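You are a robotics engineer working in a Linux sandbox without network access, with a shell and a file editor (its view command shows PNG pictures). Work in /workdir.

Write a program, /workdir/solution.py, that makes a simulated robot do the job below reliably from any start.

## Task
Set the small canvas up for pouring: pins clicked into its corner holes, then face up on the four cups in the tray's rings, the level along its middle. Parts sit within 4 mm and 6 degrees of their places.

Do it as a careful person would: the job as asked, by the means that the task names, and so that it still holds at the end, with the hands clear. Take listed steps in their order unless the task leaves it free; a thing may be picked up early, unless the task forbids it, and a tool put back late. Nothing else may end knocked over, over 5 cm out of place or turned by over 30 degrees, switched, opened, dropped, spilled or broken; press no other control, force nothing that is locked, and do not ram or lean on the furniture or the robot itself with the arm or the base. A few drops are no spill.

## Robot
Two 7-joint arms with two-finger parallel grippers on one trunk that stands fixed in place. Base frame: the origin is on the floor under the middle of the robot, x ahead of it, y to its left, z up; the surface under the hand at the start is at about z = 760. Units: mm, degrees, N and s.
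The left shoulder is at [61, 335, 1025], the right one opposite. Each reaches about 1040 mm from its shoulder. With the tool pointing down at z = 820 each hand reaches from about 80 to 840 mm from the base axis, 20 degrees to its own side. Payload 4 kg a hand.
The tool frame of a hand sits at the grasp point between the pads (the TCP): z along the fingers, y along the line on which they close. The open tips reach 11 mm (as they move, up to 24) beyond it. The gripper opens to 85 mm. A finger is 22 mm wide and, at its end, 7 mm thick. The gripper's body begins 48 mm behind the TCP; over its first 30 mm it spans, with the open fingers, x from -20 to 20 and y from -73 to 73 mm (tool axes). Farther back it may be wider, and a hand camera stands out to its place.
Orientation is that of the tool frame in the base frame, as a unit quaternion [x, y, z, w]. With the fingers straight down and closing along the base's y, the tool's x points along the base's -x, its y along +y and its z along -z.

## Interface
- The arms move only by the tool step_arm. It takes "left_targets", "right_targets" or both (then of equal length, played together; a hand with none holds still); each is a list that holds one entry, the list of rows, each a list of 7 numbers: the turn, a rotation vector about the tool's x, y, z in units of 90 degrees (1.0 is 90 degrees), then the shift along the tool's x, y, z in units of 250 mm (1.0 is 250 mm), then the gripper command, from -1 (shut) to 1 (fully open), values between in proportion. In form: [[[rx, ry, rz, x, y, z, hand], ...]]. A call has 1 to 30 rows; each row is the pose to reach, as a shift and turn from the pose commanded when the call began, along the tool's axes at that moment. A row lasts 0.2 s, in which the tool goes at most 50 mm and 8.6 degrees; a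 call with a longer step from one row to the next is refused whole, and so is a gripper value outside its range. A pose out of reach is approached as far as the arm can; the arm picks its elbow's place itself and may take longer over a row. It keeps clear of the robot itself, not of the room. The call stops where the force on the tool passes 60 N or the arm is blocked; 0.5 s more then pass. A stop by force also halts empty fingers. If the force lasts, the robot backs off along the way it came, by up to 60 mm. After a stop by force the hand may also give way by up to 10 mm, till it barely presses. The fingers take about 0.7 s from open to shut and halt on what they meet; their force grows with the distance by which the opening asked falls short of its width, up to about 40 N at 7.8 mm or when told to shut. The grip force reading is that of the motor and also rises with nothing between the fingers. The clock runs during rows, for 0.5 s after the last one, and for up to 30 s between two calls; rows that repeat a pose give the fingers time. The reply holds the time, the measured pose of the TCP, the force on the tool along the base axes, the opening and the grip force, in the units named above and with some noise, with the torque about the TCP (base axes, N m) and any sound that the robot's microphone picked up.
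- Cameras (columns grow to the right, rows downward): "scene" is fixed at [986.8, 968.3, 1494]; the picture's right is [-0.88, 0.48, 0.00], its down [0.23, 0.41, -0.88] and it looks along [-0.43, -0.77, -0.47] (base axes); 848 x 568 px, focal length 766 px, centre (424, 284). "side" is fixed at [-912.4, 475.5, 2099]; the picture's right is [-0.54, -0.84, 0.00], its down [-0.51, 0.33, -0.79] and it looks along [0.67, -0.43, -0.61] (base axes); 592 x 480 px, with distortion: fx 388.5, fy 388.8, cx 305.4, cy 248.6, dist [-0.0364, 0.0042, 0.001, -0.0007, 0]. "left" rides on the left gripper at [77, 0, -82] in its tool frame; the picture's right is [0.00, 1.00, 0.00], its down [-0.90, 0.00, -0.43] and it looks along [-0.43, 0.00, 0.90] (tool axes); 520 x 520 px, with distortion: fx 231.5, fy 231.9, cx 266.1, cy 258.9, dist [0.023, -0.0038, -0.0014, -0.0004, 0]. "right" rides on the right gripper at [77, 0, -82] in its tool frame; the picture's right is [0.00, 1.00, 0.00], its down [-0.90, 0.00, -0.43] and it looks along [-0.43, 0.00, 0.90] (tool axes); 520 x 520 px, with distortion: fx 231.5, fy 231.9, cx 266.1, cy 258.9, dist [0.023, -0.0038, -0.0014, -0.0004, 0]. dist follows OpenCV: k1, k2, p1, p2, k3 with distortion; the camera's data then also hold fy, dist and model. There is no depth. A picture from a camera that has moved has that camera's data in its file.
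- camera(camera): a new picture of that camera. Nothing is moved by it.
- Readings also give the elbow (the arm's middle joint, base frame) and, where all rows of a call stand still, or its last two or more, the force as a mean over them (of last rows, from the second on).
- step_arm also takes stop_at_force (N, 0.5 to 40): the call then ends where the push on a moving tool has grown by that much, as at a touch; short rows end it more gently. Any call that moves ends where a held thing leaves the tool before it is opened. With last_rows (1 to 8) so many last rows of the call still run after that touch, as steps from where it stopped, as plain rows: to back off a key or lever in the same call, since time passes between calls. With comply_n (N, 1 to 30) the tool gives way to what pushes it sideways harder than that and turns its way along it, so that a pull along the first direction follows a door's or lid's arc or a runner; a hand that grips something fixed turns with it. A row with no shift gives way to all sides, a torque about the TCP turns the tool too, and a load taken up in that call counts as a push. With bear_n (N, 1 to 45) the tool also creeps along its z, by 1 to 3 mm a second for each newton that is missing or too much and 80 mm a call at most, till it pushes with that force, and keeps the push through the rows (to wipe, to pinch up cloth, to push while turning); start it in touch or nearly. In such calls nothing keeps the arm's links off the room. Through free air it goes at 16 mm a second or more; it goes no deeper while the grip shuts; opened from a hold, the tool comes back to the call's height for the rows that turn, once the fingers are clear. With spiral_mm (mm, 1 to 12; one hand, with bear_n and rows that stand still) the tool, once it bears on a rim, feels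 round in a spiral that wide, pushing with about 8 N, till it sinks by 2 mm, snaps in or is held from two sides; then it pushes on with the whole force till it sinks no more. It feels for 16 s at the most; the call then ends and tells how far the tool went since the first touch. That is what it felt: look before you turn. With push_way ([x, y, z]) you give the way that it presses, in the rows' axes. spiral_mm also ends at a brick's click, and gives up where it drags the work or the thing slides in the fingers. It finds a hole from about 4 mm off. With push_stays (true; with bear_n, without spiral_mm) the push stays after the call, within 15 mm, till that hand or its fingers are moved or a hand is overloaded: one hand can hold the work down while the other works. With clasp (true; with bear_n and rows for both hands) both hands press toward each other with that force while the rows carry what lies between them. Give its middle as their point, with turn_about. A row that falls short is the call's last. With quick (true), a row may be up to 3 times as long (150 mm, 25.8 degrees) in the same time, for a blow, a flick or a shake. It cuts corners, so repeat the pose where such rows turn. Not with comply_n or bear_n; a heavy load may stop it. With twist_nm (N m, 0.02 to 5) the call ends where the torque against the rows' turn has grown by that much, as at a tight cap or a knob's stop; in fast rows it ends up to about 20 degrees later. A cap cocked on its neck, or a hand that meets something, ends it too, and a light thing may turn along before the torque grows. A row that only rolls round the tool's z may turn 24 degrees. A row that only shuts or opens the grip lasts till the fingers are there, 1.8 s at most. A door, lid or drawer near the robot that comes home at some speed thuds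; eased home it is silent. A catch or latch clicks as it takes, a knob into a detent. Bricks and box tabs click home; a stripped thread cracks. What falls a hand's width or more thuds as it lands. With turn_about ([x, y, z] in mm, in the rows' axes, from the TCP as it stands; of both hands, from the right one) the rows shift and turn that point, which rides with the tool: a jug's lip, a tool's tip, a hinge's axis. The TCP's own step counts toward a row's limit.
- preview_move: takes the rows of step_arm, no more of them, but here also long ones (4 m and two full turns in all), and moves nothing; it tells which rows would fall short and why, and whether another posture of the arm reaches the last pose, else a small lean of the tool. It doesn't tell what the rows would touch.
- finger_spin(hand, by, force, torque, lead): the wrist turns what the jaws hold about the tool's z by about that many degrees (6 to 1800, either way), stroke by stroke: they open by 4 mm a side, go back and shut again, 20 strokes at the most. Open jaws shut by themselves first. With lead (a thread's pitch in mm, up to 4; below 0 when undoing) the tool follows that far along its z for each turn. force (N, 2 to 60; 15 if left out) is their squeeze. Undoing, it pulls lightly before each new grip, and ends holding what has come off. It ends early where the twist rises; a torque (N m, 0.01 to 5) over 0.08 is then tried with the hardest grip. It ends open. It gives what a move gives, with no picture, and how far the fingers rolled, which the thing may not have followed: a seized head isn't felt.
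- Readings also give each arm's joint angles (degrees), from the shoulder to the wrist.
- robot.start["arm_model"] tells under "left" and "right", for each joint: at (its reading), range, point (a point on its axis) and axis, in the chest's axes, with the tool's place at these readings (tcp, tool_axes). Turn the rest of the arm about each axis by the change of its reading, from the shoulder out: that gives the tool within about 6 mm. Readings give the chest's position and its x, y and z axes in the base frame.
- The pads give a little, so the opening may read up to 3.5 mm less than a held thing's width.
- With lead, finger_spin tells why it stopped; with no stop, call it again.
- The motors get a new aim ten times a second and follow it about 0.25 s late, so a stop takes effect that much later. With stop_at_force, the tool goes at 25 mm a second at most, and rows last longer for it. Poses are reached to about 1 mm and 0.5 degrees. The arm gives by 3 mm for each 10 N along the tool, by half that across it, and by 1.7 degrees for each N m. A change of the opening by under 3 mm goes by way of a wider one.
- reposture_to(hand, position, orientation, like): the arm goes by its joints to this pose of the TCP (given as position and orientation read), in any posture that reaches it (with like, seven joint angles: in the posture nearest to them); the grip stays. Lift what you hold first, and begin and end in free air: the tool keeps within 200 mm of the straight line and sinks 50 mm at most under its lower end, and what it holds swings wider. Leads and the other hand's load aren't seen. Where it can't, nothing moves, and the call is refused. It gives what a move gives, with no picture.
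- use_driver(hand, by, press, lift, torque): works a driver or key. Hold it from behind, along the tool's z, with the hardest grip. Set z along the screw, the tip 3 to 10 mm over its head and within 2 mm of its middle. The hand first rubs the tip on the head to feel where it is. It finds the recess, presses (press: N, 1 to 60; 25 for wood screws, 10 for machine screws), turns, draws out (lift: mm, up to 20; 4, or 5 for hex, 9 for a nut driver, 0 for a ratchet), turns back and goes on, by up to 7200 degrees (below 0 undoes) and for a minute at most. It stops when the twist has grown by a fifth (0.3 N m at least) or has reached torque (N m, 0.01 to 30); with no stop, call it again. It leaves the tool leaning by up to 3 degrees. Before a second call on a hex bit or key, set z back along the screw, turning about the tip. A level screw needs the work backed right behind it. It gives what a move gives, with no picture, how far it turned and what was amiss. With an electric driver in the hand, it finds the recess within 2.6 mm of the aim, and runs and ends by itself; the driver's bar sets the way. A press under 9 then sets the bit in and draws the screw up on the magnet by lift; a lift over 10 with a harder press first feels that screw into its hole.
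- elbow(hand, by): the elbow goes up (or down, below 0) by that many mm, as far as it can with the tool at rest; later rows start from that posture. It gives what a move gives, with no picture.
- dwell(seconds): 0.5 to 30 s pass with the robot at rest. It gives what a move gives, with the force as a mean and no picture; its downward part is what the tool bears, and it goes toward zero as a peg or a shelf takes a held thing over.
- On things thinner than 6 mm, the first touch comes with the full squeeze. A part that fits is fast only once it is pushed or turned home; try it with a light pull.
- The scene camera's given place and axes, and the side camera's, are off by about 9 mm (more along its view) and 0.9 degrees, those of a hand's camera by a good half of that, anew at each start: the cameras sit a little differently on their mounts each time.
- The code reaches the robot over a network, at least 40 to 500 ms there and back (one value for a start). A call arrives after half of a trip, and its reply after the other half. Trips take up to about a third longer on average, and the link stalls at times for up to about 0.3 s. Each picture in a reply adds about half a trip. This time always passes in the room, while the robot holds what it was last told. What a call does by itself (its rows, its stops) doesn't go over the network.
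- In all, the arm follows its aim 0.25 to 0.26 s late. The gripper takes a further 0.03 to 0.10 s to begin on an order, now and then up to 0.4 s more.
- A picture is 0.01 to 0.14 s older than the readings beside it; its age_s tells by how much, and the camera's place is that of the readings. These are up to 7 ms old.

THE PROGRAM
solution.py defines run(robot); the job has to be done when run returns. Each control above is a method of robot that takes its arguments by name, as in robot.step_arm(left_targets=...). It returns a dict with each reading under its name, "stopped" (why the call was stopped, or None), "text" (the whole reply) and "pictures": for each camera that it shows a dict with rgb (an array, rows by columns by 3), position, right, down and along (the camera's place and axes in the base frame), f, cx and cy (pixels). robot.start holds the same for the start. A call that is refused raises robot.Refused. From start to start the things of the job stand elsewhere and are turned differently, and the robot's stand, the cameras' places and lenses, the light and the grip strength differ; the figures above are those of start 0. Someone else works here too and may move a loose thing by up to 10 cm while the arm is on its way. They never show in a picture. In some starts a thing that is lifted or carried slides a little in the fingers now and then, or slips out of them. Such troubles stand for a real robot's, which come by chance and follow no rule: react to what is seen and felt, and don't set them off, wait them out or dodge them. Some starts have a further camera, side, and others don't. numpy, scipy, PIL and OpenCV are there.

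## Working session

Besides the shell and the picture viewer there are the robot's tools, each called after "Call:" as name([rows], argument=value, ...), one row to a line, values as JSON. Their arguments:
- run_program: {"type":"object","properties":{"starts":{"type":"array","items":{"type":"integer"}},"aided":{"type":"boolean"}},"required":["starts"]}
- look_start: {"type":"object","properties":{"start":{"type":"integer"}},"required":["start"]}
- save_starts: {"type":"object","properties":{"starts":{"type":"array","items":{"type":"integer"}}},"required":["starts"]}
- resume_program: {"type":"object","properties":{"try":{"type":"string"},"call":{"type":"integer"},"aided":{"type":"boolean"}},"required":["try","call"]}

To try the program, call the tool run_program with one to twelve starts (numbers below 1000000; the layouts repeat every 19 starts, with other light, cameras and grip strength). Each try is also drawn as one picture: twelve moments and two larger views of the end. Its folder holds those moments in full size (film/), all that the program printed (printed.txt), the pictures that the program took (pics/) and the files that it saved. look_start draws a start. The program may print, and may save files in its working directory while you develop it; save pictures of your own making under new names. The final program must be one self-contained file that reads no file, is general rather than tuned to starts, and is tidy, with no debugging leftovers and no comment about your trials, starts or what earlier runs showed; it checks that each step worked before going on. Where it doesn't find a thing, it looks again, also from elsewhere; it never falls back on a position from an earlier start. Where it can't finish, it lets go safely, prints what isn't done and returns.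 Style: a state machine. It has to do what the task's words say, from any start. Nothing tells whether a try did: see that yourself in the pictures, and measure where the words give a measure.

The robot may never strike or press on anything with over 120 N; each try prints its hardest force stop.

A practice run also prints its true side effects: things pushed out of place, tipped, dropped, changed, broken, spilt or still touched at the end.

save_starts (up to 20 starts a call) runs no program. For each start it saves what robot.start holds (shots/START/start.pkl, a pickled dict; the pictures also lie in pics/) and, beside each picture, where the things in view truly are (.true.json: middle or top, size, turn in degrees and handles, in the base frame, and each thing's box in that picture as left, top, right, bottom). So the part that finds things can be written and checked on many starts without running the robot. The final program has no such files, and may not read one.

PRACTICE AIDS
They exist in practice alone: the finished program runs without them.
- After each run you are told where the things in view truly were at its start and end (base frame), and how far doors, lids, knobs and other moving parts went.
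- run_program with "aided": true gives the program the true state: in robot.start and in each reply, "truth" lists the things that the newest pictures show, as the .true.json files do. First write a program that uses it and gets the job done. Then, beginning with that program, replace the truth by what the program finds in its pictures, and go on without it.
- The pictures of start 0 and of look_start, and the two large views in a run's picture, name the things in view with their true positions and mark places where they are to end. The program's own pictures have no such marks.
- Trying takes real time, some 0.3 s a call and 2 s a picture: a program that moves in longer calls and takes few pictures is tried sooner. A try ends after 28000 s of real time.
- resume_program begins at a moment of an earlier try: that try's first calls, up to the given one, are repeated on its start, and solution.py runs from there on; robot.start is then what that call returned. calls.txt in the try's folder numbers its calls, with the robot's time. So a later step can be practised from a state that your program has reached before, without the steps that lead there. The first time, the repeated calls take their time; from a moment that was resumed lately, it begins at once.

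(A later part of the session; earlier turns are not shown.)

```bash
cd /workdir; cat src/k_job.py
```

```text
# ---------------------------------------------------------------- the job

class State(Enum):
    SURVEY = auto()
    CHOOSE = auto()
    PICK_PIN = auto()
    TURN_PIN = auto()
    SEAT_PIN = auto()
    PRESS_PIN = auto()
    PICK_CUP = auto()
    PLACE_CUP = auto()
    LIFT_CANVAS = auto()
    PASS_CANVAS = auto()
    LAY_CANVAS = auto()
    REGRIP_CANVAS = auto()
    PICK_LEVEL = auto()
    PASS_LEVEL = auto()
    LAY_LEVEL = auto()
    CHECK = auto()
    RECOVER = auto()
    GIVE_UP = auto()
    DONE = auto()


def first(options, failure):
    option = next(iter(options), None)
    if option is None:
        raise Setback(failure)
    return option


def require(condition, failure):
    if not condition:
        raise Setback(failure)


class Job:
    """The state machine. Each state is a method of the same name that returns the next state."""

    MOST_SETBACKS = 4

    def __init__(self, robot):
        self.rig = Rig(robot)
        self.left, self.right = self.arms = Arm(self.rig, "left"), Arm(self.rig, "right")
        self.scene = Scene()
        self.state = State.SURVEY
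        self.clicked = set()                # corners whose pin is known to be home
        self.calibrated = False
        self.setbacks = 0

    def advance(self):
        try:
            self.state = getattr(self, self.state.name.lower())()
        except Setback as setback:
            self.setbacks += 1
            print(f"{self.state.name}: {setback}")
            self.state = State.RECOVER if self.setbacks < self.MOST_SETBACKS else State.GIVE_UP

    # ------------------------------------------------------------ looking round

    def survey(self):
        scene = self.scene
        blocks = scene.blocks() if scene.board else [Block([600, 0], 0, [500, 900], 900)]
        shift = 35 * (self.setbacks % 3 > 0) * heading(137.0 * self.setbacks)
        views = []
        for arm in self.arms:
            arm.travel(arm.home, blocks)
        for arm in self.arms:
            for x, y, lean in ((480, 380, 5), (630, 380, 8), (630, 130, 8), (480, 130, 5)):
                arm.travel(Pose([x, y * arm.sign, 1060] + shift, hand_down(0, lean)), blocks, rest=2)
                views.append(arm.look())
            arm.travel(arm.home, blocks)
        if not self.calibrated:
            self.calibrate(find_tray(views))
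        board = find_board(views)
        require(board, "the board isn't in sight")
        scene.board = board
        tray = find_tray(views)
        require(tray, "the tray isn't in sight")
        tray = tray @ Pose(R=rot_z(180 * (tray.R[:, 0] @ scene.tray.R[:, 0] < 0)))
        scene.tray = fit(tray_shape, tray, views, FLAT, (5, 3, 2))[0]
        canvas = find_canvas(views)
        require(canvas, "the canvas isn't in sight")
        scene.set_canvas(canvas)
        scene.cork = find_cork(views, scene.canvas)
        scene.pins = find_pins(views, scene.may_hold_loose_pin)
        scene.cups = [cup for cup, share in find_cups(views)[:4] if share > 0.6]
        scene.level = find_level(views)
        return State.CHOOSE

    def calibrate(self, tray):
        """Find how each hand camera sits on its mount, from pictures of the tray's rings."""
        require(tray, "the tray isn't in sight")
        blocks = [Block(tray.p, 0, [230, 900], 825), Block(tray.p + [420, 0, 0], 0, [240, 900], 895)]
        for arm in self.arms:
            views = arm.inspect(tray.p, 230, blocks, 5, spin=0.5)
            arm.travel(arm.home, blocks)
            arm.mount[:] = 0
            tray, share = fit(tray_shape, tray, views, [10, 10, 0.2, 0, 0, 4], (14, 8, 4, 2, 2), arm.mount)
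            require(share > 0.8, f"the {arm.side} camera's pictures of the tray don't agree")
        self.scene.tray, self.calibrated = tray, True

    def choose(self):
        scene = self.scene
        if len(self.clicked) < 4:
            if scene.filled - self.clicked:
                return State.PRESS_PIN
            return State.SEAT_PIN if self.left.held == "pin" else State.PICK_PIN
        if scene.canvas.R[2, 2] > 0:
            if not all(scene.cup_in(corner) for corner in range(4)):
                return State.PLACE_CUP if any(arm.held == "cup" for arm in self.arms) else State.PICK_CUP
            return State.LIFT_CANVAS
        if not sits(scene.canvas, scene.canvas_place()):
            return State.REGRIP_CANVAS
        if not sits(scene.level, scene.level_place()):
            return State.PICK_LEVEL
        return State.DONE

    def recover(self):
        """Draw the hands back from whatever they were at."""
        for arm in self.arms:
            if not arm.holds():
                arm.held = None
                if arm.opening < arm.width + 8:
                    arm.set_fingers(min(OPEN, max(arm.width, arm.grasp_width) + 14))
                if arm.pose.R[2, 2] > -0.4:
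                    arm.move(arm.pose.back(50), Arm.SLOW)
            if arm.pose.p[2] < 920:
                arm.rise(50)
        return State.SURVEY

    def give_up(self):
        return State.DONE

    # ------------------------------------------------------------ taking and leaving

    def take(self, arm, grip, name, width, still_there, squeeze=OPEN):
        """Come down on a thing, look once more, and shut the fingers by `squeeze` mm more than its width."""
        arm.opening = grip.opening
        arm.travel(grip.tool.raised(45), self.scene.blocks(), then=[grip.tool], rest=2)
        require(still_there(arm.look()), f"the {name} has moved")
        require(arm.lower(grip.tool.raised(14), 5) < 4, f"something is in the way to the {name}")
        arm.settle(grip.tool.raised(14))
        require(arm.lower(grip.tool, 4) < 3, f"the fingers don't get round the {name}")
        arm.settle(grip.tool, 1.0)
        self.shut(arm, name, Pose((grip.tool @ grip.hold).p, arm.pose.R @ grip.hold.R), width, squeeze, grip.hold.p[1])

    def shut(self, arm, name, thing, width, squeeze=OPEN, aside=0.0):
        """Shut the fingers on a thing; they draw its middle to `aside` mm from their own."""
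        arm.set_fingers(max(0.0, width - squeeze))
        require(abs(arm.width - width + 1) < 3.5, f"the fingers missed the {name}")
        arm.held, arm.hold, arm.grasp_width = name, arm.pose.inv() @ thing, arm.width
        arm.hold.p[1] = aside

    def placing(self, arm, pose, opening, yaws=range(0, 360, 15), least=0.8):
        """The tool pose that brings the held thing to a pose with the least turning."""
        options = [replace(grip, merit=-0.05 * arm.pose.gap(grip.tool)[1]) for grip in placings(arm.hold, pose, opening, yaws)]
        return first(clear_grips(arm, options, self.scene.blocks(), least), f"the {arm.held} can't be brought to its place").tool

    def release(self, arm, opening, rise=45):
        arm.held = None
        arm.set_fingers(opening)
        arm.rise(rise)

    # ------------------------------------------------------------ pins

    def look_at_pin(self, pin):
        scene = self.scene
        views = self.left.inspect(pin.p, 185, scene.blocks(), 3)
        near = find_pins(views, scene.may_hold_loose_pin, centre=pin.p[:2], half=(55, 55))
        scene.pins = near + [other for other in scene.pins if np.abs(other.p - pin.p).max() > 50
                             and all(other.gap(new)[0] > 12 for new in near)]
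        return first(sorted(near, key=lambda new: new.gap(pin)[0]), "the pin is no longer where it was seen")

    def slanting_grip(self, pin):
        """A grip with which the pin can go straight into a hole."""
        return next(clear_grips(self.left, pin_grips(pin, (45, 35, 55)), self.scene.blocks(pin)), None)

    def steep_grip(self, pin):
        """Any grip with which the pin can be laid down better."""
        grips = pin_grips(pin, (0, 20, -20, -45), (7, 4.5, 3), (0, 13, -13), (0, 8, -8))
        return next(clear_grips(self.left, grips, self.scene.blocks(pin), 0.4), None)

    def pick_pin(self):
        scene, arm = self.scene, self.left

        def handiness(pin):
            slanting = self.slanting_grip(pin)
            grip = slanting or self.steep_grip(pin)
            return grip.merit + 20 * bool(slanting) if grip else -np.inf

        def still_there(view):
            seen, merit = PinOutlines([view], pin.p).fit(pin, [2, 2, 0.3, 0, 1, 4], (1.0, 0.5))
            return merit > 0.3 and seen.gap(pin)[0] < 3

        require(scene.pins, "no loose pin is in sight")
        pin = self.look_at_pin(max(scene.pins, key=handiness))
        grip = self.slanting_grip(pin)
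        direct = grip is not None and grip.merit > 10
        if not direct:
            grip = self.steep_grip(pin)
            require(grip, "the fingers have no room round the pin")
        self.take(arm, grip, "pin", 2 * PIN_RADIUS, still_there)
        scene.pins.remove(pin)
        arm.rise(30)
        return State.SEAT_PIN if direct else State.TURN_PIN

    def check_pin_in_hand(self, view):
        """Measure how far the held pin has slid between the pads; seen from the knob, its flange is in shadow."""
        arm = self.left
        guess = view.tool @ arm.hold
        end_on = unit(guess.p - view.eye.p) @ guess.R[:, 0] > 0.85
        outlines = PinOutlines([view], guess.p, pieces=PIN_PIECES[:2] if end_on else PIN_PIECES)
        pin, merit = outlines.fit(guess, [0.5, 0.3, 3, 0, 0, 0] if end_on else [3, 0.3, 0.3, 0, 0, 0], (3.0, 1.0, 0.5))
        require(merit > 0.3, "the pin isn't where the fingers took it")
        arm.hold = view.tool.inv() @ pin

    def look_at_canvas(self):
        scene = self.scene
        views = self.left.inspect(scene.canvas.p, 235, scene.blocks(), 2, (-12, 0, 12, 25))
        canvas, share = refit(canvas_back_shape, scene.canvas, views, [6, 6, 0.3, 0.3, 0.3, 3], 0.75)
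        require(share > 0.55, "the canvas is no longer where it was seen")
        scene.canvas = canvas

    def turn_pin(self):
        """Lay the held pin on a free place, pointing so that a slanting grip can take it."""
        scene, arm = self.scene, self.left
        blocks = scene.blocks()

        def layings():
            for place in scene.free_places(arm.pose.p, 22):
                for yaw in (180, 225, 135, 270, 90):
                    pin = pin_pose(place + (PIN_RADIUS + 0.6) * UP, heading(yaw))
                    swings = [pin_pose(pin.p, heading(yaw + by)) for by in (-15, 15)]
                    if all(next(clear_grips(arm, pin_grips(swung, (45,), (7,)), blocks), None) for swung in swings):
                        yield from ((pin, grip) for grip in clear_grips(arm, placings(arm.hold, pin, 30, [0]), blocks))

        pin, laying = first(layings(), "there is no free place for the pin")
        arm.travel(laying.tool.raised(25), blocks, then=[laying.tool], rest=2)
        self.check_pin_in_hand(arm.look())
        arm.lower((pin @ arm.hold.inv()).raised(-1.5), 2)
        self.release(arm, 30)
        scene.pins.append(pin)
        return State.PICK_PIN

    def seat_pin(self):
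        scene, arm = self.scene, self.left
        corner = max(set(range(4)) - scene.filled, key=lambda i: np.linalg.norm(scene.hole(i) - arm.kin.shoulder))
        self.look_at_canvas()
        home = self.placing(arm, pin_pose(scene.hole(corner) + PIN_HALF * UP, -UP), 30, least=-4)
        arm.travel(home.raised(30), scene.blocks(), then=[home], rest=2)
        view, seated = arm.look(), home @ arm.hold
        self.check_pin_in_hand(view)
        require(fit(canvas_back_shape, scene.canvas, [view], [0.5, 0.5, 0, 0, 0, 0.2], [3])[1] > 0.25, "the canvas has moved")
        home = seated @ arm.hold.inv()
        needle = PIN_TIP - PIN_HALF
        arm.move(home.raised(needle + 4), Arm.SLOW)
        arm.settle(home.raised(needle + 2.5), 0.5)
        snaps = self.rig.snaps
        if arm.lower(home.raised(-4), 8) - 4 > needle - 3.5:
            arm.step([Pose()] * 3, bear_n=14, spiral_mm=4, push_way=(arm.pose.R.T @ -UP).tolist())
        require(arm.pose.p[2] - home.p[2] < needle - 4, "the needle doesn't find its hole")
        if self.rig.snaps == snaps:
            arm.lower(home.raised(-20), 14)
        scene.filled.add(corner)
        if self.rig.snaps > snaps:
            self.clicked.add(corner)
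        self.release(arm, 30)
        return State.CHOOSE

    def press_pin(self):
        scene, arm = self.scene, self.left
        corner = min(scene.filled - self.clicked)
        knob = scene.hole(corner) + 2 * PIN_HALF * UP
        press = first(clear_grips(arm, pin_presses(knob + 3 * UP), scene.blocks(), -2), "the pin's knob is out of reach")
        home = press.tool.raised(-3)
        arm.opening = 0.0
        arm.travel(home.raised(20), scene.blocks(), then=[home])
        arm.settle(home.raised(14), 1.0)
        snaps = self.rig.snaps
        height = arm.lower(home.raised(-25), 18) - 25
        arm.rise(45)
        require(self.rig.snaps > snaps, f"the pin didn't click {height}")
        self.clicked.add(corner)
        return State.CHOOSE

    # ------------------------------------------------------------ cups

    def holder(self):
        return self.left if self.left.held else self.right

    def clear_the_way(self, arm):
        """Park the other arm."""
        other = self.right if arm is self.left else self.left
        if other.pose.gap(other.home)[0] > 30:
            other.travel(other.home, self.scene.blocks())

    def refit_tray(self, views):
        tray, share = refit(tray_shape, self.scene.tray, views, [3, 3, 0, 0, 0, 1.5], 0.5)
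        require(share > 0.3 and tray.gap(self.scene.tray)[0] < 6, "the tray is no longer where it was seen")
        self.scene.tray = tray

    def free_ring(self):
        """The farthest ring that lacks its cup and isn't covered by another."""
        scene = self.scene
        free = [corner for corner in range(4)
                if all(np.linalg.norm((cup.p - scene.ring(corner))[:2]) > 2 * CUP_RIM + 8 for cup in scene.cups)]
        return max(free, key=lambda corner: np.linalg.norm(scene.ring(corner) - self.right.kin.shoulder), default=None)

    def pick_cup(self):
        scene = self.scene
        placed = [scene.cup_in(corner) for corner in range(4)]
        loose = [cup for cup in scene.cups if not any(cup is other for other in placed)]
        seen = first(sorted(loose, key=lambda cup: cup.gap(scene.tray)[0]), "a cup isn't in sight")
        self.clear_the_way(self.right)
        cup, share = fit_cup(seen, self.right.inspect(seen.p, 205, scene.blocks()))
        require(share > 0.6, "the cup is no longer where it was seen")
        scene.cups.remove(seen)
        corner, blocks = self.free_ring(), scene.blocks()
        scene.cups.append(cup)
        require(corner is not None, "no ring is free")
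        place = Pose(scene.ring(corner) + CUP_HALF * UP)
        arm, grip = first(((arm, grip) for arm in (self.right, self.left) for grip in clear_grips(arm, cup_grips(cup), blocks, 2)
                           if next(clear_grips(arm, placings(grip.hold, place, 62, range(0, 360, 30)), blocks), None)),
                          "the cup can't be taken")

        def still_there(view):
            seen, share = fit(cup_shape, cup, [view], [2, 2, 0.3, 0.3, 0.3, 0], (4, 2))
            return share > 0.35 and seen.gap(cup)[0] < 3

        self.clear_the_way(arm)
        self.take(arm, grip, "cup", 2 * CUP_TOP + 6.5, still_there, 5)
        scene.cups.remove(cup)
        arm.rise(25)
        return State.PLACE_CUP

    def place_cup(self):
        scene, arm, corner = self.scene, self.holder(), self.free_ring()
        require(corner is not None, "no ring is free")
        home = self.placing(arm, Pose(scene.ring(corner) + CUP_HALF * UP), 62)
        arm.travel(home.raised(30), scene.blocks(), then=[home], rest=2)
        view = arm.look()
        self.refit_tray([view])
        cup, share = refit(cup_shape, view.tool @ arm.hold, [view], [2, 2, 1, 3, 3, 0], 0.6)
        require(share > 0.3, "the cup isn't where the fingers took it")
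        arm.hold = view.tool.inv() @ cup
        place = Pose(scene.ring(corner) + CUP_HALF * UP, align(cup.R[:, 2], UP) @ cup.R)
        home = place @ arm.hold.inv()
        arm.move(home.raised(11), Arm.SLOW)
        arm.settle(home.raised(10), 0.7)
        arm.lower(home.raised(-2), 3)
        self.release(arm, 62, 50)
        cup, share = fit_cup(place, arm.inspect(place.p, 205, scene.blocks() + [Block(place.p, 0, [0, 0], 830, 30)]))
        require(share > 0.55, "the cup doesn't stand where it was put")
        scene.cups.append(cup)
        require(scene.cup_in(corner), "the cup isn't down in its ring")
        return State.CHOOSE

    # ------------------------------------------------------------ the canvas

    def hand_over_plan(self, hold):
        """Where the left hand offers the canvas, how the right one takes it, and which way round that one turns it."""
        scene, left, right = self.scene, self.left, self.right
        blocks, place = scene.blocks(scene.canvas), scene.canvas_place()
        for (x, y), yaw, height in product(((20, 250), (-30, 220), (60, 220), (0, 150)), (90, -90), (915, 945)):
            station = Pose([*scene.bench.out([x, y, 0])[:2], height], rot_z(yaw))
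            offer = station @ hold.inv()
            if not next(clear_grips(left, [Grip(offer, 50, hold)], blocks, 10), None):
                continue
            for grip in sorted(edge_grips(station), key=lambda grip: -grip.merit):
                face_up = place @ Pose(R=rot_z(180 * (place.R[:, 0] @ station.R[:, 0] < 0)))
                laying = face_up @ grip.hold.inv()
                room = clearance(blocks, np.array([laying.back(by).out(hand_points(36)) for by in (0, 25, 50)]))
                if hands_apart(offer, grip.tool) < 25 or room < 6:
                    continue
                for way in (1, -1):
                    poses = rolling(grip.tool, way)
                    swept = np.array([pose.out(np.vstack([hand_points(18), grip.hold.out(LOADS["canvas"])])) for pose in poses])
                    if (clearance(blocks, swept) > 15
                            and right.kin.plan([grip.tool.back(60), *poses, laying, laying.back(50)])[0] > 0):
                        return offer, grip, way
        return None

    def lift_canvas(self):
        scene, arm = self.scene, self.left
        self.clear_the_way(arm)
        self.look_at_canvas()
        canvas = scene.canvas
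        grip = first((grip for grip in clear_grips(arm, bar_grips(canvas), scene.blocks()) if self.hand_over_plan(grip.hold)),
                     "the canvas can't be taken")
        self.take(arm, grip, "canvas", BAR,
                  lambda view: fit(canvas_back_shape, canvas, [view], [0.5, 0.5, 0, 0, 0, 0.2], [3])[1] > 0.4)
        scene.canvas = None
        arm.move(arm.pose.raised(12), Arm.SLOW)
        return State.PASS_CANVAS

    def pass_canvas(self):
        """The right hand takes the canvas from the left one and turns it face up."""
        scene, left, right = self.scene, self.left, self.right
        plan = self.hand_over_plan(left.hold)
        require(plan, "the canvas can't be handed over")
        offer, grip, way = plan
        blocks = scene.blocks()
        left.travel(offer, blocks, rest=2)
        right.opening = 56
        right.travel(grip.tool.back(70), blocks, then=rolling(grip.tool, way), rest=2)
        view = left.look()
        canvas, share = refit(canvas_back_shape, view.tool @ left.hold, [view], [3, 3, 2, 3, 3, 2], 0.6)
        require(share > 0.35, "the canvas isn't where the fingers took it")
        tool = canvas @ grip.hold.inv()
        right.move(tool.back(35), Arm.CARRY)
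        require(not right.move(tool, Arm.SLOW, stop_at_force=5), "the right fingers don't get round the canvas")
        right.settle(tool, 1.5)
        self.shut(right, "canvas", canvas, 2 * CANVAS[2])
        self.release(left, 50, 70)
        left.travel(left.home, blocks + [Block(canvas.p, 90, [400, 100], canvas.p[2] + 80)])
        right.follow(rolling(right.pose, way), Arm.CARRY)
        return State.LAY_CANVAS

    def lay_canvas(self):
        scene, left, arm = self.scene, self.left, self.right

        def place():
            canvas, place = arm.pose @ arm.hold, scene.canvas_place()
            return place @ Pose(R=rot_z(180 * (place.R[:, 0] @ canvas.R[:, 0] < 0))) @ arm.hold.inv()

        arm.travel(place().raised(22), scene.blocks(), then=[place()], margin=10)
        blocks = scene.blocks() + [Block(arm.pose.back(80).p, 90, [300, 110], arm.pose.p[2] + 80)]
        for height in (8, 4):
            views = left.inspect((arm.pose @ arm.hold).p, 260, blocks, 2)
            canvas, share = refit(canvas_face_shape, arm.pose @ arm.hold, views, [4, 4, 2, 2, 2, 3], 0.7)
            require(share > 0.4, "the canvas isn't where the fingers took it")
            self.refit_tray(views)
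            arm.hold = arm.pose.inv() @ canvas
            arm.move(place().raised(height), Arm.SLOW)
            arm.settle(place().raised(height), 0.8)
        arm.lower(place().raised(-3), 2)
        scene.canvas = arm.pose @ arm.hold
        arm.held = None
        arm.set_fingers(36)
        arm.move(arm.pose.back(50), Arm.SLOW)
        arm.rise(90)
        arm.travel(arm.home, scene.blocks())
        return State.CHECK

    def check(self):
        """Measure how canvas and level sit."""
        scene, arm = self.scene, self.left
        self.clear_the_way(arm)
        views = arm.inspect(scene.canvas_place().p, 260, scene.blocks(), 3)
        self.refit_tray(views)
        canvas, share = refit(canvas_face_shape, scene.canvas, views, [4, 4, 2, 2, 2, 3], 0.7)
        require(share > 0.4, "the canvas isn't where it was put")
        scene.canvas = canvas
        if sits(scene.level, scene.level_place(), 30, 30):
            level, share = refit(level_shape, scene.level, views, [4, 4, 1, 1, 1, 3], 0.7)
            require(share > 0.4, "the level isn't where it was put")
            scene.level = level
        return State.CHOOSE

    def regrip_canvas(self):
        raise Setback("not yet")

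    # ------------------------------------------------------------ the level

    def pick_level(self):
        scene, arm = self.scene, self.right
        require(scene.level, "the level isn't in sight")
        self.clear_the_way(arm)
        views = arm.inspect(scene.level.p, 215, scene.blocks())
        level = find_level(views, centre=scene.level.p[:2], half=(120, 120))
        require(level, "the level is no longer where it was seen")
        scene.level = level
        blocks, place = scene.blocks(level), scene.level_place()
        grip = first((grip for grip in clear_grips(arm, level_grips(level), blocks)
                      if next(clear_grips(arm, placings(grip.hold, place, 40, (0, 180)), blocks), None)),
                     "the level can't be taken")
        self.take(arm, grip, "level", level_width(level),
                  lambda view: fit(level_shape, level, [view], [0.5, 0.5, 0, 0, 0, 0.2], [3])[1] > 0.3)
        scene.level = None
        arm.rise(25)
        return State.LAY_LEVEL

    def lay_level(self):
        scene, arm = self.scene, self.holder()
        home = self.placing(arm, scene.level_place(), 40, (0, 180))
        arm.travel(home.raised(25), scene.blocks(), then=[home], rest=2)
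        view, place = arm.look(), home @ arm.hold
        level, share = refit(level_shape, view.tool @ arm.hold, [view], [3, 0.3, 2, 0.3, 3, 0.3], 0.6)
        home = place @ arm.hold.inv()
        arm.move(home.raised(8), Arm.SLOW)
        arm.settle(home.raised(7), 0.7)
        arm.lower(home.raised(-3), 2)
        scene.level = arm.pose @ arm.hold
        self.release(arm, 40, 50)
        return State.CHECK


def run(robot):
    job = Job(robot)
    while job.state is not State.DONE:
        job.advance()
```

```bash
cd /workdir; cat src/h_arm.py
```

```text
# ---------------------------------------------------------------- the arms

LOADS = {"pin": grid([-13, 0, 13, PIN_TIP], [-6, 6], [-6, 6]),
         "cup": np.vstack([CUP_RIM * heading(np.arange(0, 360, 30.0)) + z * UP for z in (-CUP_HALF, 0)]),
         "canvas": grid(np.linspace(-1, 1, 11), np.linspace(-1, 1, 9), [-1, 3.9]) * CANVAS,
         "level": grid(np.linspace(-1, 1, 11), [-1, 1], [-1, 1]) * LEVEL}


class Setback(Exception):
    """A step went wrong in a way that a fresh look may mend."""


class Rig:
    """The robot and its newest readings."""

    def __init__(self, robot):
        self.robot, self.reading, self.snaps = robot, robot.start, 0

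    def call(self, control, **arguments):
        try:
            self.reading = getattr(self.robot, control)(**arguments)
        except self.robot.Refused as refusal:
            raise Setback(f"{control} was refused: {refusal}") from None
        self.snaps += "snap" in str(self.reading.get("heard"))
        return self.reading


class Arm:
    FAST, CARRY, SLOW = (45.0, 8.0), (25.0, 7.0), (10.0, 3.0)   # mm and degrees a row

    def __init__(self, rig, side):
        self.rig, self.side = rig, side
        start = rig.robot.start
        chest = Pose(start["chest position"], Rotation.from_matrix(np.array(start["chest axes"]).T).as_matrix())
        self.kin = Kinematics(start["arm_model"][side], chest)
        self.mount = np.zeros(6)
        self.opening = OPEN
        self.held, self.hold, self.grasp_width = None, None, 0.0    # the name, pose and width of what it holds
        self.sign = 1 if side == "left" else -1
        self.home = Pose([400, 410 * self.sign, 1060], hand_down(0))

    def read(self, name):
        return self.rig.reading[f"{self.side}_{name}"]

    @property
    def pose(self):
        return Pose(self.read("position"), Rotation.from_quat(self.read("orientation")).as_matrix())

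    @property
    def joints(self):
        return np.array(self.read("joint angles"), float)

    @property
    def width(self):
        return self.read("gripper_width")

    @property
    def force(self):
        return np.array(self.rig.reading.get(f"{self.side}_mean force", self.read("ft_force")), float)

    def holds(self):
        return self.held is not None and abs(self.width - self.grasp_width) < 3.5

    def skin(self):
        load = [self.hold.out(LOADS[self.held])] if self.held else []
        return np.vstack([hand_points(round(max(self.width, self.opening))), *load])

    def step(self, steps, **options):
        """Play steps given in the tool's frame. Tells whether a touch that was asked for ended them."""
        rows = [[*map(float, rotvec(s.R) / 90), *map(float, s.p / 250), self.opening / 42.5 - 1] for s in steps]
        reply = self.rig.call("step_arm", **{f"{self.side}_targets": [rows]}, **options)
        stopped = reply["stopped"]
        if stopped and "spiral_mm" not in options and "as much as was asked" not in stopped:
            raise Setback(f"the {self.side} arm {stopped}")
        if self.held and not self.holds():
            raise Setback(f"the {self.held} has slipped out of the {self.side} hand")
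        return bool(stopped)

    def follow(self, poses, pace=FAST, rest=1, **options):
        """Go along straight lines through the poses; a pose given twice is a short halt."""
        rows, last = [], self.pose
        for pose in poses:
            count = max(1, int(np.ceil(max(np.divide(last.gap(pose), pace)) - 1e-6)))
            rows += [last.toward(pose, (i + 1) / count) for i in range(count)]
            last = pose
        rows += [last] * rest
        origin = self.pose
        for chunk in np.array_split(np.array(rows), np.ceil(len(rows) / 21)):
            if self.step([origin.inv() @ row for row in chunk], **options):
                return True
            origin = chunk[-1]
        return False

    def move(self, pose, pace=FAST, **options):
        return self.follow([pose], pace, **options)

    def settle(self, pose, tolerance=0.7):
        """Correct the tool's place until it is as near to the pose as asked."""
        for _ in range(6):
            distance, angle = self.pose.gap(pose)
            if distance <= tolerance and angle <= 0.6:
                return
            self.move(pose, self.SLOW)
        if self.pose.gap(pose)[0] > tolerance + 3:
            raise Setback(f"the {self.side} hand doesn't come to its place")

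    def lower(self, pose, force):
        """Feel the way to a pose. Tells by how many mm a touch kept the tool above it."""
        self.move(pose, self.SLOW, stop_at_force=force)
        return self.pose.p[2] - pose.p[2]

    def rise(self, height):
        self.move(self.pose.raised(height), self.CARRY)

    def set_fingers(self, opening):
        self.opening = float(opening)
        self.step([Pose()] * 3)

    def route(self, target, joints, blocks, margin):
        """The lowest way up, across and down that clears the blocks; the wrist turns joint by joint."""
        start, first = self.pose, self.joints
        count = int(max(start.gap(target)[0] / 44, np.abs(joints - first)[4:].sum() / 7, 1)) + 1
        shares = np.linspace(0, 1, count + 1)
        axes = [start.R] + [self.kin.forward(first + s * (joints - first)).R for s in shares[1:-1]] + [target.R]
        skin = np.array([self.skin() @ R.T for R in axes])
        for height in np.arange(min(start.p[2], target.p[2]), 1120, 15.0):
            a, b = (np.append(p[:2], max(p[2], height)) for p in (start.p, target.p))
            places = a + shares[:, None] * (b - a)
            if clearance(blocks, skin + places[:, None]) >= margin:
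                break
        across = [Pose(p, R) for p, R in zip(places, axes)]
        return across[:1] * 2 * int(a[2] > start.p[2]) + across[1:] + [across[-1], target] * int(b[2] > target.p[2])

    def travel(self, target, blocks, then=(), margin=18.0, rest=1):
        """Go to a pose, in a posture from which the poses in `then` can be reached too."""
        postures = self.kin.plan([target, *then])[1]
        if postures is None:
            raise Setback(f"the {self.side} arm can't reach {np.round(target.p)}")
        joints = postures[0]
        for _ in range(3):
            if abs(self.joints[0]) > 100 or self.joints[5] < 0:
                self.untwist()
            self.follow(self.route(target, joints, blocks, margin), self.CARRY if self.held else self.FAST, rest)
            distance, angle = self.pose.gap(target)
            if distance < 8 and angle < 2 and self.joints[5] > 0:
                return
            self.untwist()
        raise Setback(f"the {self.side} arm fell short of {np.round(target.p)}")

    def untwist(self):
        """Rise, and take the plain elbow-up posture at home."""
        self.rise(max(0.0, self.home.p[2] - self.pose.p[2]))
        self.rig.call("reposture_to", hand=self.side, position=self.home.p.tolist(),
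                      orientation=Rotation.from_matrix(self.home.R).as_quat().tolist(),
                      like=self.kin.plan([self.home])[1][0].tolist())

    def look(self):
        picture = self.rig.robot.camera(camera=self.side)["pictures"][self.side]
        return View(picture, self.pose.p, self.mount, self.width)

    def inspect(self, point, distance, blocks, count=2, leans=(-25, -12, 0, 12, 25), spin=0.0):
        """Pictures of a point from different directions; `spin` rewards a different yaw as well."""
        options = []
        for yaw in range(-180, 180, 20):
            for lean in leans:
                pose = watching(point, distance, yaw, lean)
                ease, postures = self.kin.plan([pose])
                if ease > 0 and clearance(blocks, pose.out(self.skin())) > 20:
                    options.append((pose, postures[0], 0.3 * ease - 0.1 * abs(lean)))
        if len(options) < count:
            raise Setback(f"the {self.side} camera can't be brought over {np.round(point)}")

        def worth(option):
            pose, joints, ease = option
            novelty = min((min(angle_between(pose.R[:, 2], view.tool.R[:, 2]), 28)
                           + spin * min(abs(wrap(pose.yaw - view.tool.yaw)), 80) for view in views), default=0)
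            return novelty + ease - 0.04 * np.abs(joints - self.joints)[4:].sum()

        views = []
        for _ in range(count):
            self.travel(max(options, key=worth)[0], blocks, rest=2)
            views.append(self.look())
        return views


def watching(point, distance, yaw, lean=0.0):
    """The tool pose whose camera has the point at that distance, in the free part of its picture."""
    R = hand_down(yaw, lean)
    return Pose(point - R @ (CAMERA_PLACE + distance * unit([-0.1, 0, 1])), R)
```

```bash
cd /workdir; cat src/b_kin.py src/c_room.py src/d_view.py
```

```text
# ---------------------------------------------------------------- kinematics

class Kinematics:
    """One arm as a ball shoulder, a hinged elbow and a ball wrist."""

    SWIVELS = np.arange(-30.0, 31.0, 7.5)

    def __init__(self, model, chest):
        self.chest = chest
        self.at = np.array(model["at"], float)
        self.low, self.high = np.array(model["range"], float).T
        self.points = np.array(model["point"], float)
        self.axes = unit(model["axis"])
        self.tool = Pose(model["tcp"], Rotation.from_matrix(np.array(model["tool_axes"]).T).as_matrix())
        links = self._links(np.zeros(7))
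        points = np.array([link.out(p) for link, p in zip(links, self.points)])
        axes = np.array([link.R @ a for link, a in zip(links, self.axes)])
        straight = links[-1] @ self.tool
        self.signs = np.sign(axes[np.arange(7), [2, 1, 2, 1, 2, 1, 2]])
        self.shoulder = np.append(points[0, :2], points[1, 2])
        self.upper, self.fore = points[3, 2] - points[1, 2], points[5, 2] - points[3, 2]
        self.hand_length = straight.p[2] - points[5, 2]
        self.straight_axes = straight.R

    def _links(self, q):
        frame, links = Pose(), []
        for point, axis, by in zip(self.points, self.axes, q - self.at):
            R = turn(axis, by)
            frame = frame @ Pose(point - R @ point, R)
            links.append(frame)
        return links

    def forward(self, q):
        return self.chest @ self._links(q)[-1] @ self.tool

    def postures(self, pose):
        """Joint angles that reach the pose, one set for each swivel of the elbow."""
        pose = self.chest.inv() @ pose
        span = pose.p - self.hand_length * pose.R[:, 2] - self.shoulder
        length = np.linalg.norm(span)
        if not abs(self.upper - self.fore) < length < self.upper + self.fore - 8:
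            return None
        way = span / length
        rise = unit(UP - way[2] * way)
        swivel = np.radians(self.SWIVELS)[:, None]
        out = np.cos(swivel) * rise + np.sin(swivel) * np.cross(way, rise)
        along = (self.upper ** 2 - self.fore ** 2 + length ** 2) / (2 * length)
        upper = unit(along * way + np.sqrt(self.upper ** 2 - along ** 2) * out)
        fore = unit(span - self.upper * upper)
        hinge = unit(np.cross(upper, fore))
        bend = np.degrees(np.arccos(np.clip((upper * fore).sum(1), -1, 1)))
        shoulder = self._zyz(np.stack([np.cross(hinge, upper), hinge, upper], -1))
        shoulder = np.where(np.abs(shoulder[:, 2:]) > 90, shoulder * [1, -1, 1] + [180, 0, 180], shoulder)
        forearm = np.stack([np.cross(hinge, fore), hinge, fore], -1)
        wrist = self._zyz(forearm.transpose(0, 2, 1) @ pose.R @ self.straight_axes.T)
        return wrap(np.c_[shoulder, bend, wrist] * self.signs)

    @staticmethod
    def _zyz(R):
        return np.degrees(np.c_[np.arctan2(R[:, 1, 2], R[:, 0, 2]), np.arccos(np.clip(R[:, 2, 2], -1, 1)),
                                np.arctan2(R[:, 2, 1], -R[:, 2, 0])])

    def margins(self, q):
        """Degrees left to the nearest end of a joint, or to a wrist that is too straight."""
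        return np.minimum(np.minimum(q - self.low, self.high - q).min(-1), q[..., 5] - 10)

    def plan(self, poses):
        """The best posture in which to run through the poses: how easy it is, and its joint angles at each."""
        sets = [self.postures(pose) for pose in poses]
        if any(q is None for q in sets):
            return -np.inf, None
        sets = np.array(sets)
        margins = self.margins(sets).min(0)
        smooth = np.abs(np.diff(sets, axis=0)).max((0, 2), initial=0) < 150
        ease = np.where((margins > 5) & smooth, np.minimum(margins, 30) - 0.4 * np.abs(self.SWIVELS), -np.inf)
        best = int(np.argmax(ease))
        return (ease[best], sets[:, best]) if np.isfinite(ease[best]) else (-np.inf, None)


# ---------------------------------------------------------------- room to move

TABLE_Z, BOARD_Z = 760.0, 768.0
OPEN = 85.0


def grid(*axes):
    return np.stack(np.meshgrid(*axes, indexing="ij"), -1).reshape(-1, len(axes)).astype(float)


def tip_reach(opening):
    """How far the fingertips stand out beyond the TCP."""
    return float(np.interp(opening, [0, 18, 30, 45, 65, 85], [23.9, 24.2, 23.3, 21.8, 17.6, 11.0]))


def finger_points(opening):
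    """Points on the skin of the finger on the tool's +y side."""
    tip, inner = tip_reach(opening), opening / 2
    return np.vstack([grid(np.array([-1, -0.35, 0.35, 1]) * half, [inner, inner + thick], [tip - depth])
                      for depth, half, thick in ((0, 11, 7), (6, 11, 8), (11, 11, 12), (22, 11, 13), (33, 14, 17),
                                                 (45, 17, 31))]
                     + [grid([-19, 0, 19], [inner / 2, 64 + opening / 9], [-58, -75])])


@lru_cache(maxsize=None)
def hand_points(opening):
    """Points on the skin of hand and wrist, in the tool's frame."""
    side = [finger_points(opening), grid([-20, 0, 20], [0, 20], [-48]),
            grid([-56, -32], [0, 16], [-83, -120]), grid([64, 88], [0, 14], [-83]), grid([100], [0, 14], [-104]),
            grid([60, 85], [0, 25, 48], [-140, -172])]
    round_side = heading(np.arange(0, 181, 30.0))
    side += [radius * round_side + [0, 0, z] for z, radius in ((-103, 38), (-165, 40), (-230, 46), (-320, 55))]
    side = np.vstack(side)
    return np.vstack([side, side * [1, -1, 1]])


class Block:
    """An upright prism that stands on the table: a rectangle (half sizes) grown by a radius, solid or just a wall."""

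    def __init__(self, centre, yaw, half, top, radius=0.0, wall=None):
        self.frame, self.half = Pose([*centre[:2], top], rot_z(yaw)), np.array(half, float)
        self.radius, self.wall, self.extent = radius, wall, np.hypot(*half) + radius

    def across(self, points):
        """Distance from the ground plan; below 0 inside."""
        across = self._outside(np.abs(self.frame.into(points)[..., :2]) - self.half) - self.radius
        return across if self.wall is None else np.maximum(across, -across - self.wall)

    def distance(self, points):
        return self._outside(np.stack([self.across(points), points[..., 2] - self.frame.p[2]], -1))

    @staticmethod
    def _outside(excess):
        return np.linalg.norm(np.maximum(excess, 0), axis=-1) + np.minimum(excess.max(-1), 0)


def distances(blocks, points):
    """How far each point is from the table or the nearest block, up to 40 mm."""
    least = np.minimum(points[..., 2] - TABLE_Z, 40.0)
    for block in blocks:
        offset = points - block.frame.p
        near = (offset[..., 2] < 40) & (np.hypot(offset[..., 0], offset[..., 1]) < block.extent + 40)
        if near.any():
            least[near] = np.minimum(least[near], block.distance(points[near]))
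    return least


def clearance(blocks, points):
    return distances(blocks, points).min()


def hand_room(blocks, poses, openings):
    """The room left round the hand in each pose; the farther a part is from the fingertips, the more it needs."""
    skins = np.array([hand_points(round(opening)) for opening in openings])
    points = np.array([pose.out(skin) for pose, skin in zip(poses, skins)])
    return (distances(blocks, points) - 0.07 * np.maximum(15 - skins[..., 2], 0)).min(1)
# ---------------------------------------------------------------- pictures

CAMERA_PLACE = np.array([77.0, 0.0, -81.0])
CAMERA_AXES = Rotation.from_matrix(np.array([[0, 1, 0], [-0.9026, 0, -0.4304], [-0.4304, 0, 0.9026]]).T).as_matrix()


def sample(image, pixels):
    pixels = np.asarray(pixels)
    return ndimage.map_coordinates(image, [pixels[..., 1], pixels[..., 0]], order=1, mode="nearest")


def ramp(values, zero, one):
    return np.clip((values - zero) / (one - zero), 0, 1)


def peak_offset(left, middle, right):
    """Where a parabola through three evenly spaced values has its top."""
    return np.clip(0.5 * (left - right) / np.minimum(left - 2 * middle + right, -1e-6), -1, 1)


class View:
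    """One picture of a hand camera. `mount` holds that camera's six corrections and is shared."""

    def __init__(self, picture, tcp, mount, opening):
        self.rgb = np.asarray(picture["rgb"])
        axes = np.array([picture["right"], picture["down"], picture["along"]], float).T
        self.tool = Pose(tcp, Rotation.from_matrix(axes).as_matrix() @ CAMERA_AXES.T)
        self.mount, self.opening = mount, opening
        self.focal = np.array([picture["f"], picture.get("fy", picture["f"])], float)
        self.centre = np.array([picture["cx"], picture["cy"]], float)
        self.dist = np.array(picture.get("dist", np.zeros(5)), float)
        self.size = np.array(self.rgb.shape[1::-1])
        self.tone, self.colour = lru_cache(self._tone), lru_cache(self._colour)

    @property
    def eye(self):
        return self.tool @ Pose(CAMERA_PLACE, CAMERA_AXES).nudged(self.mount)

    def project(self, points):
        c = self.eye.into(points)
        depth = np.maximum(c[..., 2], 1.0)
        x, y = np.clip(c[..., 0] / depth, -1.8, 1.8), np.clip(c[..., 1] / depth, -1.8, 1.8)
        k1, k2, p1, p2, k3 = self.dist
        r2 = x * x + y * y
        radial = 1 + r2 * (k1 + r2 * (k2 + r2 * k3))
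        u = x * radial + 2 * p1 * x * y + p2 * (r2 + 2 * x * x)
        v = y * radial + 2 * p2 * x * y + p1 * (r2 + 2 * y * y)
        return np.stack([u, v], -1) * self.focal + self.centre

    def rays(self, pixels):
        """Lines of sight in the base frame."""
        if len(pixels) == 0:
            return np.zeros((0, 3))
        xy = cv2.undistortPoints(((pixels - self.centre) / self.focal)[:, None], np.eye(3), self.dist)[:, 0]
        return unit(np.c_[xy, np.ones(len(xy))]) @ self.eye.R.T

    def inside(self, pixels, border=3):
        return ((pixels >= border) & (pixels < self.size - 1 - border)).all(-1)

    def sees(self, pixels):
        """Which pixels lie in the picture and are not hidden by the hand itself."""
        return self.inside(pixels) & (sample(self.open_sight, pixels) > 0.9)

    @cached_property
    def open_sight(self):
        sight, finger = np.ones(self.rgb.shape[:2], np.float32), finger_points(self.opening)
        for part in (finger, finger * [1, -1, 1], grid([-20, 20], [-45, 45], [-46, -80])):
            corners = np.round(self.project(self.tool.out(part))).astype(np.int32)
            cv2.fillConvexPoly(sight, cv2.convexHull(corners), 0.0)
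        return cv2.erode(sight, np.ones((5, 5), np.uint8))

    @cached_property
    def planes(self):
        return cv2.GaussianBlur(self.rgb.astype(np.float32), (0, 0), 0.7).transpose(2, 0, 1).copy()

    @property
    def tints(self):
        """Warmth (how far red leads over blue), and hue from 0 (red) to 1 (yellow)."""
        r, g, b = self.planes
        return (r - b) / (r + 20), (g - b) / np.maximum(r - b, 1)

    def _tone(self, name):
        """A grey picture in which things of one colour stand out bright."""
        r, g, b = self.planes
        return {"white": lambda: r, "dark": lambda: -g, "warm": lambda: r - b, "wood": lambda: -b, "blue": lambda: -r,
                "red": lambda: r - g, "yellow": lambda: 200 * (g - b) / (g + b + 60)}[name]()

    def _colour(self, name):
        """From 0 to 1, how surely each pixel has that colour."""
        warmth, hue = self.tints
        r, g, b = self.planes
        return {"orange": lambda: ramp(warmth, 0.1, 0.3) * ramp(hue, 0.05, 0.12) * ramp(hue, 0.62, 0.5),
                "wood": lambda: ramp(warmth, 0.1, 0.3) * ramp(hue, 0.3, 0.45) * ramp(warmth, 0.7, 0.6),
                "yellow": lambda: ramp(warmth, 0.45, 0.6) * ramp(hue, 0.62, 0.72),
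                "green": lambda: ramp((g - b) / (g + 20), 0.3, 0.45) * ramp((g - r) / (g + 20), 0.0, 0.08),
                "blue": lambda: ramp(warmth, -0.12, -0.25),
                "red": lambda: ramp((r - g) / (r + 20), 0.26, 0.4) * ramp(warmth, 0.2, 0.3) * ramp(hue, 0.18, 0.1),
                }[name]()

    @cached_property
    def red_outline(self):
        """Pixels on the rims of red things, moved to where the red falls off most steeply."""
        mask = (self.colour("red") > 0.5).astype(np.uint8)
        contours = cv2.findContours(mask, cv2.RETR_EXTERNAL, cv2.CHAIN_APPROX_NONE)[0]
        points = np.vstack([np.zeros((0, 2))] + [c[:, 0] for c in contours if len(c) > 14])
        points = points[self.inside(points, 4)]
        soft = cv2.GaussianBlur(mask.astype(np.float32), (0, 0), 1.2)
        normals = -unit(np.stack([sample(g, points) for g in np.gradient(soft)[::-1]], -1))
        steps = np.arange(-3.0, 3.6, 0.5)
        values = sample(self.tone("red"), points[:, None] + steps[:, None] * normals[:, None])
        fall = values[:, :-2] - values[:, 2:]
        best = fall[:, 1:-1].argmax(1) + 1
        left, middle, right = (fall[np.arange(len(best)), best + i] for i in (-1, 0, 1))
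        shift = steps[best + 1] + 0.5 * peak_offset(left, middle, right)
        return (points + shift[:, None] * normals)[(middle >= np.maximum(left, right)) & (middle > 6)]


class Chart:
    """Pictures laid onto one level plane and seen from above."""

    CELL = 2.5

    def __init__(self, views, z, centre=(620, 0), half=(340, 660)):
        xs, ys = (np.arange(c - h, c + h, self.CELL) for c, h in zip(centre, half))
        self.places = grid(xs, ys, [z]).reshape(len(xs), len(ys), 3)
        self.views = views
        self.pixels = [view.project(self.places).astype(np.float32) for view in views]
        self.seen = [view.sees(pixels) for view, pixels in zip(views, self.pixels)]

    def layers(self, picture_of):
        return [cv2.remap(picture_of(view), pixels, None, cv2.INTER_LINEAR)
                for view, pixels in zip(self.views, self.pixels)]

    def mean(self, layers):
        total = np.sum([layer * seen for layer, seen in zip(layers, self.seen)], 0)
        return (total / np.maximum(np.sum(self.seen, 0), 1)).astype(np.float32)

    def colour(self, name):
        return self.mean(self.layers(lambda view: view.colour(name)))

    def peaks(self, image, least):
        """Places where the image is brightest in its neighbourhood, the brightest first."""
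        tops = (image == ndimage.maximum_filter(image, 9)) & (image > least)
        return self.places[tops][np.argsort(-image[tops])]

    def stencil(self, radius):
        steps = np.arange(-(radius // self.CELL), radius // self.CELL + 1) * self.CELL
        return grid(steps, steps, [0]).reshape(len(steps), len(steps), 3)

    def match(self, image, pattern, radius, yaws):
        """Where and how turned the image is bright on a pattern's first area and dark on its second."""
        stencil, best = self.stencil(radius), (-np.inf, None)
        for yaw in yaws:
            own = np.abs(stencil @ rot_z(yaw))
            bright, dark = pattern(own[..., 0], own[..., 1])
            kernel = (bright / bright.sum() - dark / dark.sum()).astype(np.float32)
            score = cv2.filter2D(image, -1, kernel, borderType=cv2.BORDER_CONSTANT)
            cell = np.unravel_index(score.argmax(), score.shape)
            if score[cell] > best[0]:
                best = float(score[cell]), Pose(self.places[cell], rot_z(yaw))
        return best
```

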